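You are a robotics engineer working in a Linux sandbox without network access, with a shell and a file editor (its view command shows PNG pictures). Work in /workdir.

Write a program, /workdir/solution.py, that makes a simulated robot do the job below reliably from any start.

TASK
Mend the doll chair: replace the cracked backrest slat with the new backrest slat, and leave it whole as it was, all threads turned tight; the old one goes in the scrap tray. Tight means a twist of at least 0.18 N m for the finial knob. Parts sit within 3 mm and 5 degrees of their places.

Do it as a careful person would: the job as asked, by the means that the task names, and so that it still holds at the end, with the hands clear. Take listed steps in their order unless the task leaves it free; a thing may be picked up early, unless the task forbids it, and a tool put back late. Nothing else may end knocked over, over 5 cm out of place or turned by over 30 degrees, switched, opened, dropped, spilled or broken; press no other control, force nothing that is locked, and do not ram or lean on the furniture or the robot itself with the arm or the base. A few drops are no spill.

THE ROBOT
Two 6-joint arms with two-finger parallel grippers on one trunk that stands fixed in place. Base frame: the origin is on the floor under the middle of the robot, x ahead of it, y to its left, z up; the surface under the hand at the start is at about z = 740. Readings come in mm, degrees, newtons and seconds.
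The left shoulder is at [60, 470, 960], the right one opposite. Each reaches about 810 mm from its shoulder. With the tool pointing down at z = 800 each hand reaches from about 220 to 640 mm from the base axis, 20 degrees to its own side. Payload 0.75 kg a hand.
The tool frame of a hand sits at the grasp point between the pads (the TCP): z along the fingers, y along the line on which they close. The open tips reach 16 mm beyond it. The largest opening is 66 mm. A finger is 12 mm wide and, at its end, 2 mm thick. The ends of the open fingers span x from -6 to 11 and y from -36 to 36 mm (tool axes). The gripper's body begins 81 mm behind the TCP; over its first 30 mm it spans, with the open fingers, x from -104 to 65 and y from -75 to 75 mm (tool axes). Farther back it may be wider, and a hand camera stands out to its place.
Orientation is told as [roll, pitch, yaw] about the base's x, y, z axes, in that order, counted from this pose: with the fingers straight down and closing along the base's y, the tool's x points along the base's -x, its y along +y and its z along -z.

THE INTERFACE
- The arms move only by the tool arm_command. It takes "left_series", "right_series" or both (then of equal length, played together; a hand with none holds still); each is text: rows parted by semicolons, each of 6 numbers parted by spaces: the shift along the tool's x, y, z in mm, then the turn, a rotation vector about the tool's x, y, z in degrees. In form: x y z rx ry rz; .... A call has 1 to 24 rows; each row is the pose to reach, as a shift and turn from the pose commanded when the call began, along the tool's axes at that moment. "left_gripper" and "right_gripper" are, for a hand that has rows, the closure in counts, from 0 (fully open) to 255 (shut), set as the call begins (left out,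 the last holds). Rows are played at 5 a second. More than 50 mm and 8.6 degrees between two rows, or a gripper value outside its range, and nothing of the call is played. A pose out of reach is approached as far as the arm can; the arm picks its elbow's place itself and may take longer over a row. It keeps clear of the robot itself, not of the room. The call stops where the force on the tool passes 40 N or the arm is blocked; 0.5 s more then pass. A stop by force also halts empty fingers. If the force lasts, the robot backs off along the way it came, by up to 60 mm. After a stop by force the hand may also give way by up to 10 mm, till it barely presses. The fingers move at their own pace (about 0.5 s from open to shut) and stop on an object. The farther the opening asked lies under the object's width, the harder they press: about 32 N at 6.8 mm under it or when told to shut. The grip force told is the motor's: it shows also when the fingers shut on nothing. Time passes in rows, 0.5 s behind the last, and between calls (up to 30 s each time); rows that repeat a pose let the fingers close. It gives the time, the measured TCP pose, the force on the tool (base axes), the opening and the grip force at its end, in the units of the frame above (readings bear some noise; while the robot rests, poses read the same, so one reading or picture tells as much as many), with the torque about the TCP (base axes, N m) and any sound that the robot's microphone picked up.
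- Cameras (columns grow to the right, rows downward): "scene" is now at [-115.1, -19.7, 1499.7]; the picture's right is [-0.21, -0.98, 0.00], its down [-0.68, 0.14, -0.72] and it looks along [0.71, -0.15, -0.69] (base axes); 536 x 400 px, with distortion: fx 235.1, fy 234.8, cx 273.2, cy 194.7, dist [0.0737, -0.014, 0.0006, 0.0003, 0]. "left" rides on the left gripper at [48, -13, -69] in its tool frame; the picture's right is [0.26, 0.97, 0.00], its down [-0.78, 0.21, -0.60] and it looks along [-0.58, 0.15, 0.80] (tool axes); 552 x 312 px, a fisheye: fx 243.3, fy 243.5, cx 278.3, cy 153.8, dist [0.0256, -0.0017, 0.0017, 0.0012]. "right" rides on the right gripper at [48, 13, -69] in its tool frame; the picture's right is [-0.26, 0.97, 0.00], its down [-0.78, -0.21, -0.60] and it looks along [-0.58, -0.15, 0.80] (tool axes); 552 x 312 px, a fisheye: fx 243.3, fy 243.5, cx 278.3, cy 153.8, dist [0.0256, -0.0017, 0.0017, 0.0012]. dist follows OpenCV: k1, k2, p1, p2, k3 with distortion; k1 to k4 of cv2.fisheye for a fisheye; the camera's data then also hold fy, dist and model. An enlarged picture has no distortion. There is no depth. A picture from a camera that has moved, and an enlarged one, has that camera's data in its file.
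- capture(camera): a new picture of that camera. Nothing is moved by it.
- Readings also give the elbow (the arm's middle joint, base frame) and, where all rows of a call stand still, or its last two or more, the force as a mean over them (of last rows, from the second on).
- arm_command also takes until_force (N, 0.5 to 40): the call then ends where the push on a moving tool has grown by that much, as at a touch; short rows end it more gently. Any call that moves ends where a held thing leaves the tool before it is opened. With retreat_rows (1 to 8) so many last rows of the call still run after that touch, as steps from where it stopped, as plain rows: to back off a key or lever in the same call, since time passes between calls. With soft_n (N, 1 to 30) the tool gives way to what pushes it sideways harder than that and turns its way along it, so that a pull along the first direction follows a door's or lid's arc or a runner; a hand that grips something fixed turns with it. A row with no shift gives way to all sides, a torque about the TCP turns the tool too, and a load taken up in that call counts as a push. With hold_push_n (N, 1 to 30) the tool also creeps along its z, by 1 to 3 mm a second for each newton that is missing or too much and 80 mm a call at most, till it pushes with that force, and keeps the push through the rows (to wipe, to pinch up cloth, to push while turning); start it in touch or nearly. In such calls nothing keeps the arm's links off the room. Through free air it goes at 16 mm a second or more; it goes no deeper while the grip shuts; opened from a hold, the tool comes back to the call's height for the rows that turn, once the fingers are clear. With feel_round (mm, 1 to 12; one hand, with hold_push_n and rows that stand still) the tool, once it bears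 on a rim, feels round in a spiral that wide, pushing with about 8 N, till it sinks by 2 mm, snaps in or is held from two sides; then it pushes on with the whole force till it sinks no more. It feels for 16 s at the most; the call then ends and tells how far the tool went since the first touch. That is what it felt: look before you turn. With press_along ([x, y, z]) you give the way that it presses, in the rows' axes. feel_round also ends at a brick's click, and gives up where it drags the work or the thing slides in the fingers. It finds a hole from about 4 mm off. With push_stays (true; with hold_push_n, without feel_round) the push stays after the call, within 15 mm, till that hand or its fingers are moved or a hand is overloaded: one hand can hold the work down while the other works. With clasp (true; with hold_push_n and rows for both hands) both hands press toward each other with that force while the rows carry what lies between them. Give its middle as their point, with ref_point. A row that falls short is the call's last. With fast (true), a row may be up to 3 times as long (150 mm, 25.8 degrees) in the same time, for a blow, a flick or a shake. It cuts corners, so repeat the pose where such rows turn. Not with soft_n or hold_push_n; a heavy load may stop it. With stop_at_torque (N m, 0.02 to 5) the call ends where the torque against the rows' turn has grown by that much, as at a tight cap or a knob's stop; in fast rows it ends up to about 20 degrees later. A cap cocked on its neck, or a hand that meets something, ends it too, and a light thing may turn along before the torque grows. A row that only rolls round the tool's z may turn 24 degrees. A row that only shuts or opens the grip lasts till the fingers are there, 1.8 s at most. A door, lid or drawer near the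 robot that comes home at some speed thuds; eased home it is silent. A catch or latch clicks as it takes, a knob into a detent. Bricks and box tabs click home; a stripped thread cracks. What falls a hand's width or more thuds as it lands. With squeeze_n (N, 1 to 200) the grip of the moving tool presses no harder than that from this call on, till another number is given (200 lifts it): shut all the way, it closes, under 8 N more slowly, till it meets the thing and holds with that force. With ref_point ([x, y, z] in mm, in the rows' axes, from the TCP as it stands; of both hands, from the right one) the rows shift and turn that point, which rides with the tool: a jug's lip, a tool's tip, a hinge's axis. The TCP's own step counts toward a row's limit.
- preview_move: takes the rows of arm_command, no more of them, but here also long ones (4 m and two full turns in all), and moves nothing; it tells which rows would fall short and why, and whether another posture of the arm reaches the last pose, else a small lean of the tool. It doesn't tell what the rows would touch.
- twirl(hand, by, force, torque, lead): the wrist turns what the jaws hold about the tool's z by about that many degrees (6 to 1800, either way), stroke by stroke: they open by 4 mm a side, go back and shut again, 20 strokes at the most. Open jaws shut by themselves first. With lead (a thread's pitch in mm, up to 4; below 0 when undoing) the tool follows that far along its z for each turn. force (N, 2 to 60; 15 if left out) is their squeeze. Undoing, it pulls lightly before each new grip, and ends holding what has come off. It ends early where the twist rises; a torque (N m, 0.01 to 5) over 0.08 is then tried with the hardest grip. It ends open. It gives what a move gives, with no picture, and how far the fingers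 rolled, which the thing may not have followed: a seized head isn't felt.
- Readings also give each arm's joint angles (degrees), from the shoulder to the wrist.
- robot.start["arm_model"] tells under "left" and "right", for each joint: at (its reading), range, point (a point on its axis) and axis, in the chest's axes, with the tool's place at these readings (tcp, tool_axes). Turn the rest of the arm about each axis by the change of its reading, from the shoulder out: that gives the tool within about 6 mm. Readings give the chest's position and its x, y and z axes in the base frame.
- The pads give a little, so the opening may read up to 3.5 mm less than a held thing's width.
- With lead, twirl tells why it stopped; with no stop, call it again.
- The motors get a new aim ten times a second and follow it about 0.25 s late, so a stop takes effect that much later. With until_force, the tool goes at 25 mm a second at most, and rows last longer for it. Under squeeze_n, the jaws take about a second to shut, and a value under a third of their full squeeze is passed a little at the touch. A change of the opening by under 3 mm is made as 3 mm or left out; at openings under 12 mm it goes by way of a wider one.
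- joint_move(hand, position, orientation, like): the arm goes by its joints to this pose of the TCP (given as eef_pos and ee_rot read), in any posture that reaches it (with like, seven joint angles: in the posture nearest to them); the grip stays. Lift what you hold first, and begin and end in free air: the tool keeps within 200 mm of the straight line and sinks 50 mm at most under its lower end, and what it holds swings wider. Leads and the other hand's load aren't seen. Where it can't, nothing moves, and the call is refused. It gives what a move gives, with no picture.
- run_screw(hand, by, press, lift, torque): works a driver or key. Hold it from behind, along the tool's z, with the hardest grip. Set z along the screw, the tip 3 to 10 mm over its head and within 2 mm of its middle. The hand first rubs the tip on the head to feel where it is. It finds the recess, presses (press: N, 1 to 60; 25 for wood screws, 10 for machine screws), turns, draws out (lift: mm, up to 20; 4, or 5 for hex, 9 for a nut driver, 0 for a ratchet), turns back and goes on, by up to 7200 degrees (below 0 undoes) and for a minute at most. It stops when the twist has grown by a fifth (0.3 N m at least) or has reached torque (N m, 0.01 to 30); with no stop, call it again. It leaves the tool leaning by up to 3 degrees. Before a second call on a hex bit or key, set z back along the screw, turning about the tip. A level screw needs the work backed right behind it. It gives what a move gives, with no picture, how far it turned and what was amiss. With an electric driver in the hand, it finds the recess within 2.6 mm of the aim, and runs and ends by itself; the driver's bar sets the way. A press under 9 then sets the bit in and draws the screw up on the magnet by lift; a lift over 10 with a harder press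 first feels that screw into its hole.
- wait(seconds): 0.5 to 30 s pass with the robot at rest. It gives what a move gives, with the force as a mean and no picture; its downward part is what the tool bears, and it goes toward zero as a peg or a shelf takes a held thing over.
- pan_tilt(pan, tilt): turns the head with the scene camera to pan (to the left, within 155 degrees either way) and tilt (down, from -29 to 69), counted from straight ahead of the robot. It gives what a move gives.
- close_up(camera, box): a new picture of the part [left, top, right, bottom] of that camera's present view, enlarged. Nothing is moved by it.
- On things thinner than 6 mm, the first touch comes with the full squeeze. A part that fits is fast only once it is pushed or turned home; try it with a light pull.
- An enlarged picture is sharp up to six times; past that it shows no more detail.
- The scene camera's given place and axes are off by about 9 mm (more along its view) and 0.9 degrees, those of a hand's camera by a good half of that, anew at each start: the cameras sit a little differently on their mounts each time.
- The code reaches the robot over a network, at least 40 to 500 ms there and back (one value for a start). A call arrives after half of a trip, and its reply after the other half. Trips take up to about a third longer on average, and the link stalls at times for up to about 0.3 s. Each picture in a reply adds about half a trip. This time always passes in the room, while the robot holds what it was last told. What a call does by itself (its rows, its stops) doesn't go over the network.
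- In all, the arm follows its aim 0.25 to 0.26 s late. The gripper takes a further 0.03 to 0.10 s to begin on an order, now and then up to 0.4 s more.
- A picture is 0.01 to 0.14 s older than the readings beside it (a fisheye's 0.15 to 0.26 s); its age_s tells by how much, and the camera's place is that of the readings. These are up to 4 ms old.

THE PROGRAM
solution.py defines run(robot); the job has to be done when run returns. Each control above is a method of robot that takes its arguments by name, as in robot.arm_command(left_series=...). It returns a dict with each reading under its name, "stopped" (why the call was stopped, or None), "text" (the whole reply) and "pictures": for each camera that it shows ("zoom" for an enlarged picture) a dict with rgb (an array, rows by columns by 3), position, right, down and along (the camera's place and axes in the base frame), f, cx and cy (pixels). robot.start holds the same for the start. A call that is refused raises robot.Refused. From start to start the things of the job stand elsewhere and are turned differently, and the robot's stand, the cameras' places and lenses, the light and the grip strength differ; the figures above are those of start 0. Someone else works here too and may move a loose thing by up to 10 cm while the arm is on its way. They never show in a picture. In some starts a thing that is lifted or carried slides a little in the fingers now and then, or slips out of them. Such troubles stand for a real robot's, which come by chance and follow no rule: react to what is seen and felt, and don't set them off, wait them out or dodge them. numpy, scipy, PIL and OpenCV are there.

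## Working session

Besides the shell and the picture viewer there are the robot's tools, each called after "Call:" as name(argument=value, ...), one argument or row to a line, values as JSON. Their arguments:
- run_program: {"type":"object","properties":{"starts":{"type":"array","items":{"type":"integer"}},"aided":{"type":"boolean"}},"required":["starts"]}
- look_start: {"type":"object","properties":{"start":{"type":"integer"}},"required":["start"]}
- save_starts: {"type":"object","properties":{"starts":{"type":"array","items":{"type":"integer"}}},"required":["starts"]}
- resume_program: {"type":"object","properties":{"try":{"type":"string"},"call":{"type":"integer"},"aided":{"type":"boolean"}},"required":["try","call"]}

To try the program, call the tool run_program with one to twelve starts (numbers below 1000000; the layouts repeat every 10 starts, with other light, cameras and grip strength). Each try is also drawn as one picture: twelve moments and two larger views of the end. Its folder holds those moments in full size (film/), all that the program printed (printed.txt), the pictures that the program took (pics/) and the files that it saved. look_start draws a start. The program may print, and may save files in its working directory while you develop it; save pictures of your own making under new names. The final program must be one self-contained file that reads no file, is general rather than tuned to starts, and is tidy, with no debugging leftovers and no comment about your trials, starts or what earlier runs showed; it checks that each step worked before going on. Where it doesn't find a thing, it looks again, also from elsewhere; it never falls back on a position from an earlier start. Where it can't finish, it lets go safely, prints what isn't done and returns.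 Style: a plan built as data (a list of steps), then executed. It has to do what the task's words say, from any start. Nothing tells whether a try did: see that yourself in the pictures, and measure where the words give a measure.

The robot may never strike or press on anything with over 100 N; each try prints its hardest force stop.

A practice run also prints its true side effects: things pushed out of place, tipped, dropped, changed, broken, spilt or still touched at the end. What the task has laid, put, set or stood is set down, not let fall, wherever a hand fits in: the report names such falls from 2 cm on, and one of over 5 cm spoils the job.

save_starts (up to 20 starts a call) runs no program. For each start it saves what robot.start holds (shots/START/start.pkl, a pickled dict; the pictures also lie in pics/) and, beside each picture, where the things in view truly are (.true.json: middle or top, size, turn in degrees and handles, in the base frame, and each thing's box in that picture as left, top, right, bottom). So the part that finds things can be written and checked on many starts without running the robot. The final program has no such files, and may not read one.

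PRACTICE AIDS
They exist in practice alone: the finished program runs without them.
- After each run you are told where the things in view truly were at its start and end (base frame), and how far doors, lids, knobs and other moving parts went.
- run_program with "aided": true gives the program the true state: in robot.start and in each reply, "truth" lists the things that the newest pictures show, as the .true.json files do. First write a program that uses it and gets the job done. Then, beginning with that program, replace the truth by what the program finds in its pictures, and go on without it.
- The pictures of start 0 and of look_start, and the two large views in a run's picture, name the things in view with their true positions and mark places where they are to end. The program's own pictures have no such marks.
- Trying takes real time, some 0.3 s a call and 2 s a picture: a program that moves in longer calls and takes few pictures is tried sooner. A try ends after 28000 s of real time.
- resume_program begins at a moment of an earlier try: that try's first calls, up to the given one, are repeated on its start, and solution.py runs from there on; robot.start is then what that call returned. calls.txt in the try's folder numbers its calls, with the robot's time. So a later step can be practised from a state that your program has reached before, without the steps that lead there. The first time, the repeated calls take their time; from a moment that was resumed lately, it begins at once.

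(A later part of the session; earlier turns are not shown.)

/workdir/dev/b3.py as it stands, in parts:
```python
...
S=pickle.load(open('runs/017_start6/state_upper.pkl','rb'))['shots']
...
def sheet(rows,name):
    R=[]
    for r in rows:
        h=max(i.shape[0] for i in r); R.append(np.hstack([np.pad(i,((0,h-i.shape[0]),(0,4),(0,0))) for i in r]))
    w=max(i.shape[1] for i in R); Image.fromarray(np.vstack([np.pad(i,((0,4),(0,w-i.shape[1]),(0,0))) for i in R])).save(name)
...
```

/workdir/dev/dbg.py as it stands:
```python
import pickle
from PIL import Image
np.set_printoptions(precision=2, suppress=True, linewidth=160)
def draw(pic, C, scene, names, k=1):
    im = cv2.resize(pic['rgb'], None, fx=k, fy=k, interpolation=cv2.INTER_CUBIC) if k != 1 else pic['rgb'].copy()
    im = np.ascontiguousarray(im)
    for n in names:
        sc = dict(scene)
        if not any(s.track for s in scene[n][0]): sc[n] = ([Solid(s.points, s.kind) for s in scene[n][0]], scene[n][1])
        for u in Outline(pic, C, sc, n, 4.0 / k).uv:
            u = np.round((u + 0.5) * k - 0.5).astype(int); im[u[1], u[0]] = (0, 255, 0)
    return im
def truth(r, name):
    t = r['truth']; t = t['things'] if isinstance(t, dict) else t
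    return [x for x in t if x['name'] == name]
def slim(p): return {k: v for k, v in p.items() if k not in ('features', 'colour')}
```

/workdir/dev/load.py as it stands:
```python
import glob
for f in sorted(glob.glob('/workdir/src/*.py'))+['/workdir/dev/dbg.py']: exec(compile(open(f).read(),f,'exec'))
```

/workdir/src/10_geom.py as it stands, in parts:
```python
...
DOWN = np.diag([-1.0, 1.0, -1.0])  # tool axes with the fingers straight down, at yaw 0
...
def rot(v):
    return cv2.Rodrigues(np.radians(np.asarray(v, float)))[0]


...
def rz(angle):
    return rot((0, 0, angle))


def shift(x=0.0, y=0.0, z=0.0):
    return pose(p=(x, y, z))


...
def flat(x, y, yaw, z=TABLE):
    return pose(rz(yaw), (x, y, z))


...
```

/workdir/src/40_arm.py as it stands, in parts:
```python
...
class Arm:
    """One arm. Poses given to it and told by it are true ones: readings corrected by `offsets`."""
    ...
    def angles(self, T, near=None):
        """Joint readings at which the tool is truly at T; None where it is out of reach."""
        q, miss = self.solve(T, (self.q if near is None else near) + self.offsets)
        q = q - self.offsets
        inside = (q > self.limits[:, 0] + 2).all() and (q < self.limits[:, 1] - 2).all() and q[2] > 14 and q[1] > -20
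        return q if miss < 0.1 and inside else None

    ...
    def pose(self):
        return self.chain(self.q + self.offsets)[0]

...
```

View /workdir/pics/s.png

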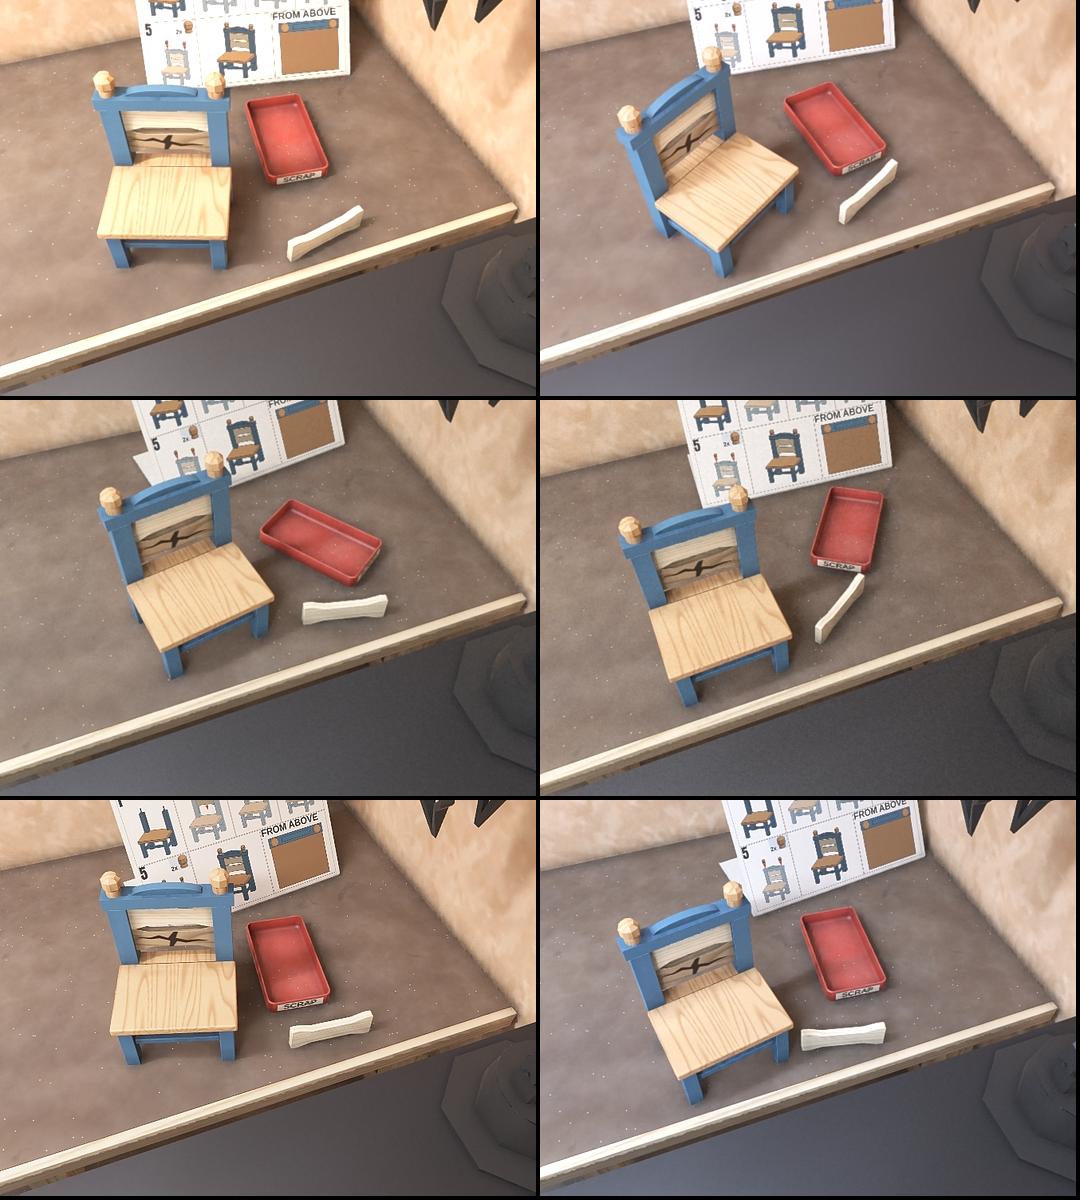

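```bash
cd /workdir && cat > dev/c2.py <<'E'
exec(open('/workdir/dev/b3.py').read().split("if __name__")[0])
ims=[cv2.resize(S[i][2]['rgb'],(368,368),interpolation=cv2.INTER_AREA) for i in (0,1,2,3,4,6,7,8,19,20,10,22)]
sheet([ims[:4],ims[4:8],ims[8:]],'pics/s2.png')
E
python3 dev/c2.py
```

```text
(no output)
```

View /workdir/pics/s2.png

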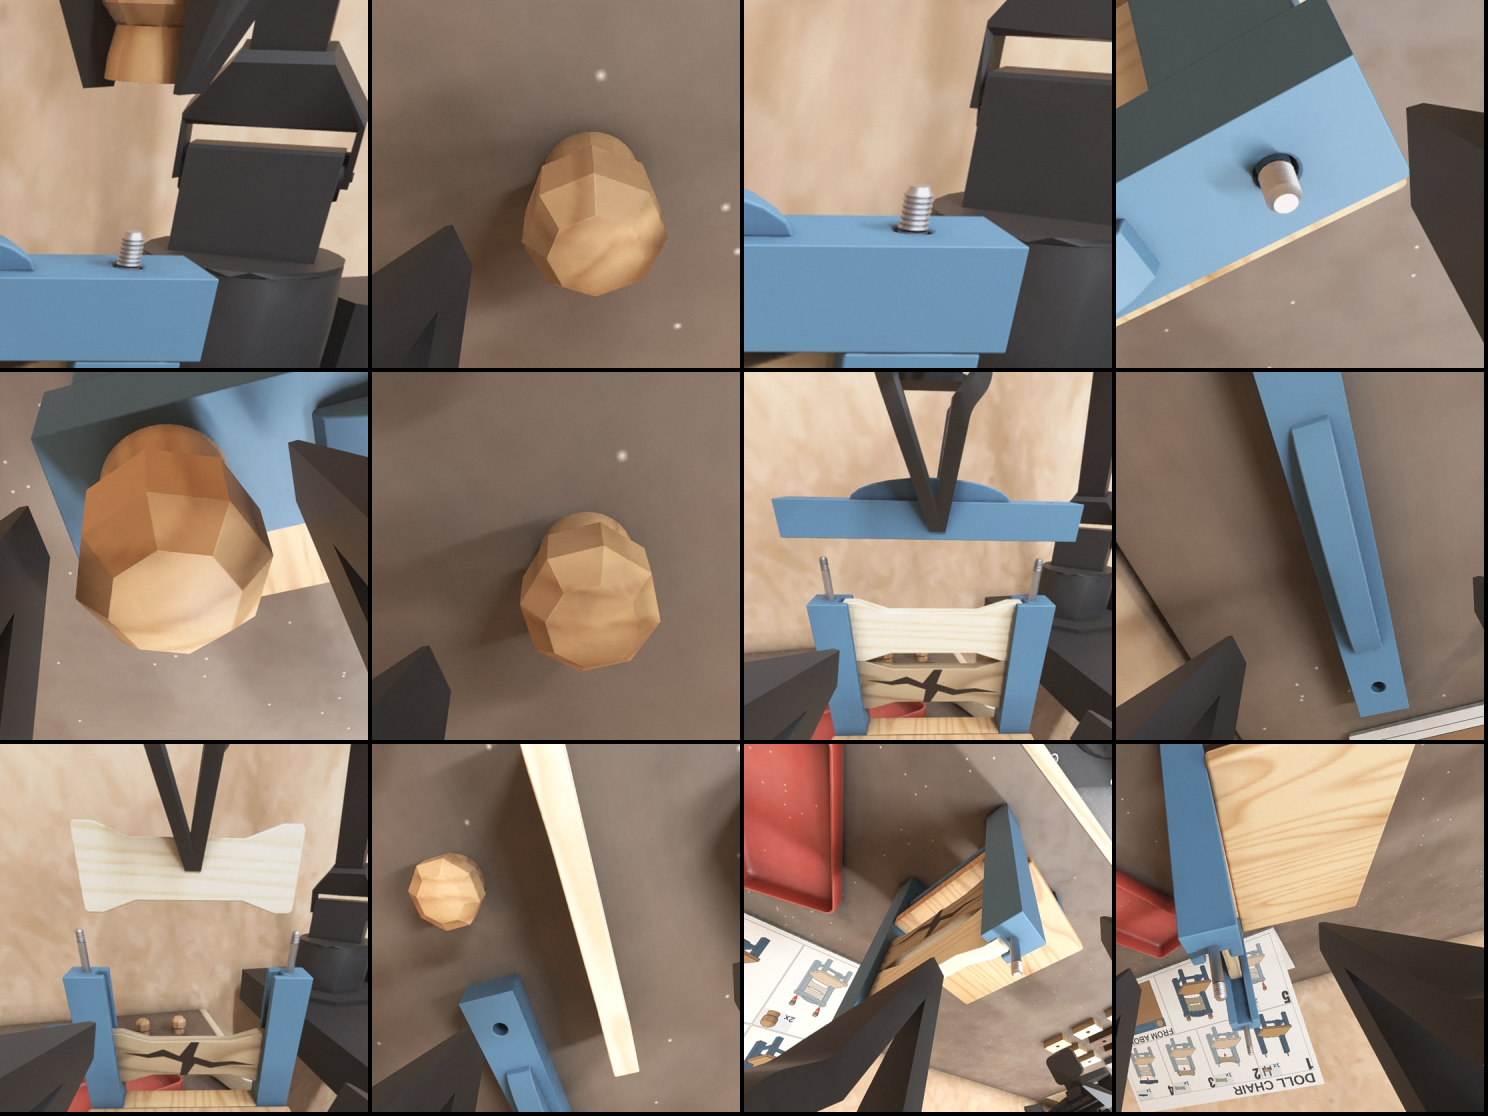

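```bash
cd /workdir && cat > dev/c3.py <<'E'
exec(open('/workdir/dev/load.py').read())
import json,types
for s in range(20):
    st=pickle.load(open(f'shots/{s}/start.pkl','rb'))
    f=glob.glob(f'shots/{s}/**/*scene*.true.json',recursive=True)[0]
    t=json.load(open(f)); t=t['things'] if isinstance(t,dict) else t
    g=lambda n:[x for x in t if x['name']==n]
    r=g('crest rail')[0]
    a=Arm(types.SimpleNamespace(start=st),'right'); W=flat(*r['centre'][:2],r['yaw'])
    out=[]
    for x in (0,):
      for p in (0,8,15,22,30):
        G=W@pose(rot((0,p,0))@rz(180)@DOWN,(x,0,237))
        q=[a.angles(T) for T in (G,shift(z=32)@G,G@shift(z=-45))]
        out.append((p,[None if v is None else int(v[2]) for v in q]))
    print(s,r['centre'],r['yaw'],g('cracked backrest slat')[0]['centre'][2],[k['yaw']-r['yaw'] for k in g('finial knob')],out if s<10 else '')
print(a.zero,a.limits,a.points,a.axes,a.tool)
E
python3 dev/c3.py; grep -n "" runs/013_start6/printed.txt | sed -n 1,40p
```

```text
0 [457.0, -104.0, 977.0] -111.0 891.0 [0.0, 0.0] [(0, [43, 33, 26]), (8, [56, 50, 49]), (15, [66, 60, 62]), (22, [74, 69, 72]), (30, [82, 78, 83])]
1 [437.0, -56.0, 977.0] -58.0 891.0 [0.0, 0.0] [(0, [26, None, None]), (8, [34, None, None]), (15, [39, 27, 23]), (22, [44, 34, 33]), (30, [48, 41, 40])]
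2 [450.0, -92.0, 977.0] -80.0 891.0 [0.0, 0.0] [(0, [41, 30, 22]), (8, [50, 42, 41]), (15, [57, 50, 50]), (22, [63, 57, 58]), (30, [69, 64, 66])]
3 [425.0, -58.0, 977.0] -87.0 891.0 [0.0, 0.0] [(0, [36, 19, None]), (8, [49, 40, 39]), (15, [57, 51, 52]), (22, [65, 59, 62]), (30, [72, 68, 71])]
4 [445.0, -76.0, 977.0] -115.0 891.0 [0.0, 0.0] [(0, [35, 19, None]), (8, [52, 44, 44]), (15, [63, 57, 59]), (22, [72, 67, 70]), (30, [81, 77, 82])]
5 [484.0, -94.0, 977.0] -89.0 891.0 [0.0, 0.0] [(0, [None, None, None]), (8, [38, 24, 21]), (15, [48, 40, 41]), (22, [56, 50, 52]), (30, [64, 59, 62])]
6 [423.0, -85.0, 977.0] -98.0 891.0 [0.0, 0.0] [(0, [49, 41, 37]), (8, [60, 54, 53]), (15, [68, 63, 64]), (22, [75, 70, 73]), (30, [83, 78, 82])]
7 [453.0, -55.0, 977.0] -67.0 891.0 [0.0, 0.0] [(0, [None, None, None]), (8, [26, None, None]), (15, [36, 21, 17]), (22, [43, 34, 34]), (30, [49, 42, 43])]
8 [474.0, -112.0, 977.0] -107.0 891.0 [0.0, 0.0] [(0, [38, 25, None]), (8, [52, 45, 44]), (15, [62, 56, 57]), (22, [70, 65, 68]), (30, [78, 74, 78])]
9 [428.0, -56.0, 977.0] -80.0 891.0 [0.0, 0.0] [(0, [33, None, None]), (8, [45, 36, 34]), (15, [54, 47, 47]), (22, [61, 55, 57]), (30, [68, 62, 65])]
10 [457.0, -103.0, 977.0] -111.0 891.0 [0.0, 0.0] 
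11 [437.0, -56.0, 977.0] -58.0 891.0 [0.0, 0.0] 
12 [450.0, -92.0, 977.0] -80.0 891.0 [0.0, 0.0] 
13 [425.0, -58.0, 977.0] -87.0 891.0 [0.0, 0.0] 
14 [445.0, -76.0, 977.0] -115.0 891.0 [0.0, 0.0] 
15 [484.0, -94.0, 977.0] -89.0 891.0 [0.0, 0.0] 
16 [423.0, -85.0, 977.0] -98.0 891.0 [0.0, 0.0] 
17 [453.0, -55.0, 977.0] -67.0 891.0 [0.0, 0.0] 
18 [474.0, -112.0, 977.0] -107.0 891.0 [0.0, 0.0] 
19 [428.0, -56.0, 977.0] -80.0 891.0 [0.0, 0.0] 
[ 48.94  -2.8   79.34  -0.05 104.52  48.82] [[-175.  175.]
 [-104.   70.]
 [   2.  178.]
 [-175.  175.]
 [-105.  126.]
 [-175.  175.]] [[  60.1 -470.1  912.1]
 [  60.1 -470.1  960.1]
 [  89.5 -436.3 1262.7]
 [ 217.3 -289.6 1309.2]
 [ 281.2 -216.3 1332.5]
 [ 280.  -217.8 1227.8]] [[ 0.    0.    1.  ]
 [-0.75  0.66  0.  ]
 [-0.75  0.66  0.  ]
 [ 0.64  0.73  0.23]
 [-0.75  0.66 -0.  ]
 [-0.01 -0.01 -1.  ]] [[  -1.     -0.     -0.01  279.  ]
 [  -0.      1.     -0.01 -219.2 ]
 [   0.01   -0.01   -1.   1132.8 ]
 [   0.      0.      0.      1.  ]]
1:err [ 3.53 -0.65 -1.18  0.61 -0.7  -0.49] view 0 0.89
2:skip -20
3:skip 20
4:err [-0.05 -0.1   0.7   0.78 -0.12 -0.07] view 60 0.95
5:err [ 1.96 -1.07 -0.69  0.34 -0.08  0.37] view 100 0.85
6:err [-0.2  -1.06  1.36  0.    0.49 -0.09] view 125 0.83
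7:err [ 1.52  0.17  0.72  0.02  0.35 -0.23] view 60 0.96
8:cal [-13.52  15.7    1.42  -0.51] [-5.   -3.21 -7.18  0.05  0.1   0.1 ] [-0.    0.06 -0.52  5.34  1.36 -0.71] res [3.5  2.94 1.43 3.32 0.76]
9:fingers 0.9220588235294118 [ 1.57 -0.25  0.29  0.22 -0.59  0.1 ]
10:cal [-0.07 -0.01 -0.19 -0.44] [-4.12 -3.75 -6.93  0.02 -0.09  0.26] [ 0.    0.04 -0.49  5.35  1.32 -0.77] res [3.6  3.3  1.64 2.68 0.69]
11:== after cal call 11
12:above 21.0 p [ 409.65  -75.25 1020.11] err [-0.31 -0.93  0.55  0.14  0.41 -0.02] F [-4.0, -2.7, -3.2] [0.03, -0.05, -0.01] op 50.2 0.0 
13:at 23.1 p [410.08 -69.6  975.18] err [ 0.34 -0.7   0.83  0.22  0.5   0.03] F [-1.8, -2.1, -1.0] [-0.01, 0.03, -0.05] op 50.2 0.2 
14:shut 25.2 p [409.77 -69.7  975.29] err [ 0.46 -0.4   0.7   0.12  0.6   0.02] F [-3.2, -2.9, -0.4] [0.09, -0.23, -0.07] op 27.0 33.7 
15:up 27.5 p [409.81 -71.65 994.7 ] err [ 3.57 -0.67  8.94 -0.09  1.62  0.05] F [-3.6, -4.7, -7.9] [-0.03, -0.31, -0.04] op 27.0 33.1 
16:there 32.0 p [ 385.3  -150.64  989.88] err [ 1.52 -0.54 14.09  1.97  0.5  -0.26] F [2.4, 2.6, -7.7] [-0.24, 0.01, -0.02] op 27.0 33.1 
17:   truth doll chair [413.0, -108.0, 876.0] 163.0 2
18:   truth crest rail [397.0, -165.0, 991.0] 163.0 2
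19:down 34.9 p [ 386.75 -150.1   975.92] err [-1.68  0.36  0.37  0.65 -0.26  0.03] F [1.1, 0.3, 4.3] [-0.31, 0.13, 0.01] op 27.0 33.1 
20:off 38.5 p [ 377.85 -148.18 1022.  ] err [ 0.91 -0.09  3.47  0.58 -0.13 -0.12] F [-1.0, -0.5, -1.8] [0.07, -0.01, -0.01] op 66.1 0.1 
21:   truth doll chair [417.0, -104.0, 864.0] 164.0 0
22:   truth crest rail [399.0, -166.0, 977.0] 164.0 0
23:look 0.93 [ 387.28 -151.04  739.62] 164.98335447792394 0.1625715600815876
24:== after carry call 23
25:left 46.6 p [436.4  33.1 985.2] err [-6.02  1.24 -1.19 -0.31 -1.06 -0.41] F [-2.8, 2.4, 0.4] [0.01, -0.02, 0.02] op 66.1 0.1 
26:settle [1.81, 1.32, 0.24]
27:at 56.5 p [ 314.49 -131.44 1001.09] err [ 0.06 -0.22 -0.05 -0.05  0.07  0.01] F [-0.1, -0.4, 0.6] [-0.01, -0.03, 0.08] op 44.8 0.0 
28:== after knob call 34
29:, tilt: [-22.0, 57.9]
30:fingers rolled: -360.0
31:strokes: 5
32:tw 124.9 p [ 311.69 -133.94 1000.55] err [ 3.2   1.84  0.5  -0.29  0.35 -2.4 ] F [0.5, -0.3, 0.6] [0.08, -0.02, 0.07] op 65.7 0.0 
33:   truth doll chair [419.0, -105.0, 864.0] 167.0 0
34:   truth finial knob [477.0, -185.0, 998.0] 167.0 0
35:   truth finial knob [331.0, -150.0, 999.0] 163.0 0
36:, tilt: [-22.0, 57.9]
37:fingers rolled: -360.0
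38:strokes: 4
39:tw 163.4 p [ 313.84 -138.11  998.77] err [ 6.67 -1.32  2.28 -0.61  0.15 -0.54] F [0.4, 0.8, 1.3] [-0.03, 0.05, 0.02] op 39.1 0.1 
40:   truth doll chair [413.0, -108.0, 864.0] 167.0 0
```

```bash
cd /workdir && ls runs/013_start6/pics runs/018_start0/pics runs/020_start6/pics | head -60; cat > dev/c4.py <<'E'
exec(open('/workdir/dev/b3.py').read().split("if __name__")[0])
import types
row=[]
for s in (0,3,7):
    st=pickle.load(open(f'shots/{s}/start.pkl','rb'))
    a=Arm(types.SimpleNamespace(start=st),'right'); l=Arm(types.SimpleNamespace(start=st),'left')
    p=st['pictures']['scene']
    row.append(cv2.resize(p['rgb'][50:230,130:400],None,fx=2,fy=2,interpolation=cv2.INTER_CUBIC))
sheet([row],'pics/s.png')
E
python3 dev/c4.py
```

```text
runs/013_start6/pics:
000_left.json
000_left.png
000_right.json
000_right.png
000_scene.json
000_scene.png
003_zoom.json
003_zoom.png
006_zoom.json
006_zoom.png
008_zoom.json
008_zoom.png
011_zoom.json
011_zoom.png
013_zoom.json
013_zoom.png
021_scene.json
021_scene.png
026_scene.json
026_scene.png
028_zoom.json
028_zoom.png
031_left.json
031_left.png
032_zoom.json
032_zoom.png
034_right.json
034_right.png
040_zoom.json
040_zoom.png
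041_right.json
041_right.png
044_scene.json
044_scene.png
045_zoom.json
045_zoom.png
048_scene.json
048_scene.png
049_zoom.json
049_zoom.png
052_scene.json
052_scene.png
053_zoom.json
053_zoom.png

runs/018_start0/pics:
000_left.json
000_left.png
000_right.json
000_right.png
000_scene.json
000_scene.png

runs/020_start6/pics:
044_right.json
044_right.png
045_zoom.json
045_zoom.png
049_scene.json
```

```bash
cd /workdir && python3 - <<'E'
from PIL import Image
ims=[Image.open(f'runs/013_start6/pics/{n}.png') for n in ('031_left','041_right','032_zoom','021_scene')]
ims[0]=ims[0].resize((1104,624)); ims[3]=ims[3].crop((170,60,400,260)).resize((690,600),Image.BICUBIC)
S=Image.new('RGB',(1660,1230)); S.paste(ims[0],(0,0)); S.paste(ims[1],(1104,0)); S.paste(ims[2],(0,630)); S.paste(ims[3],(600,630)); S.save('pics/s2.png')
E
ls runs/020_start6 runs/020_start6/film
```

```text
runs/020_start6:
calls.txt
film
film.png
log.pkl
pics
printed.txt
solution.py
state_tight.pkl

runs/020_start6/film:
00_57s.png
01_64s.png
02_65s.png
03_71s.png
04_77s.png
05_79s.png
06_84s.png
07_90s.png
08_96s.png
09_101s.png
10_103s.png
11_104s.png
```

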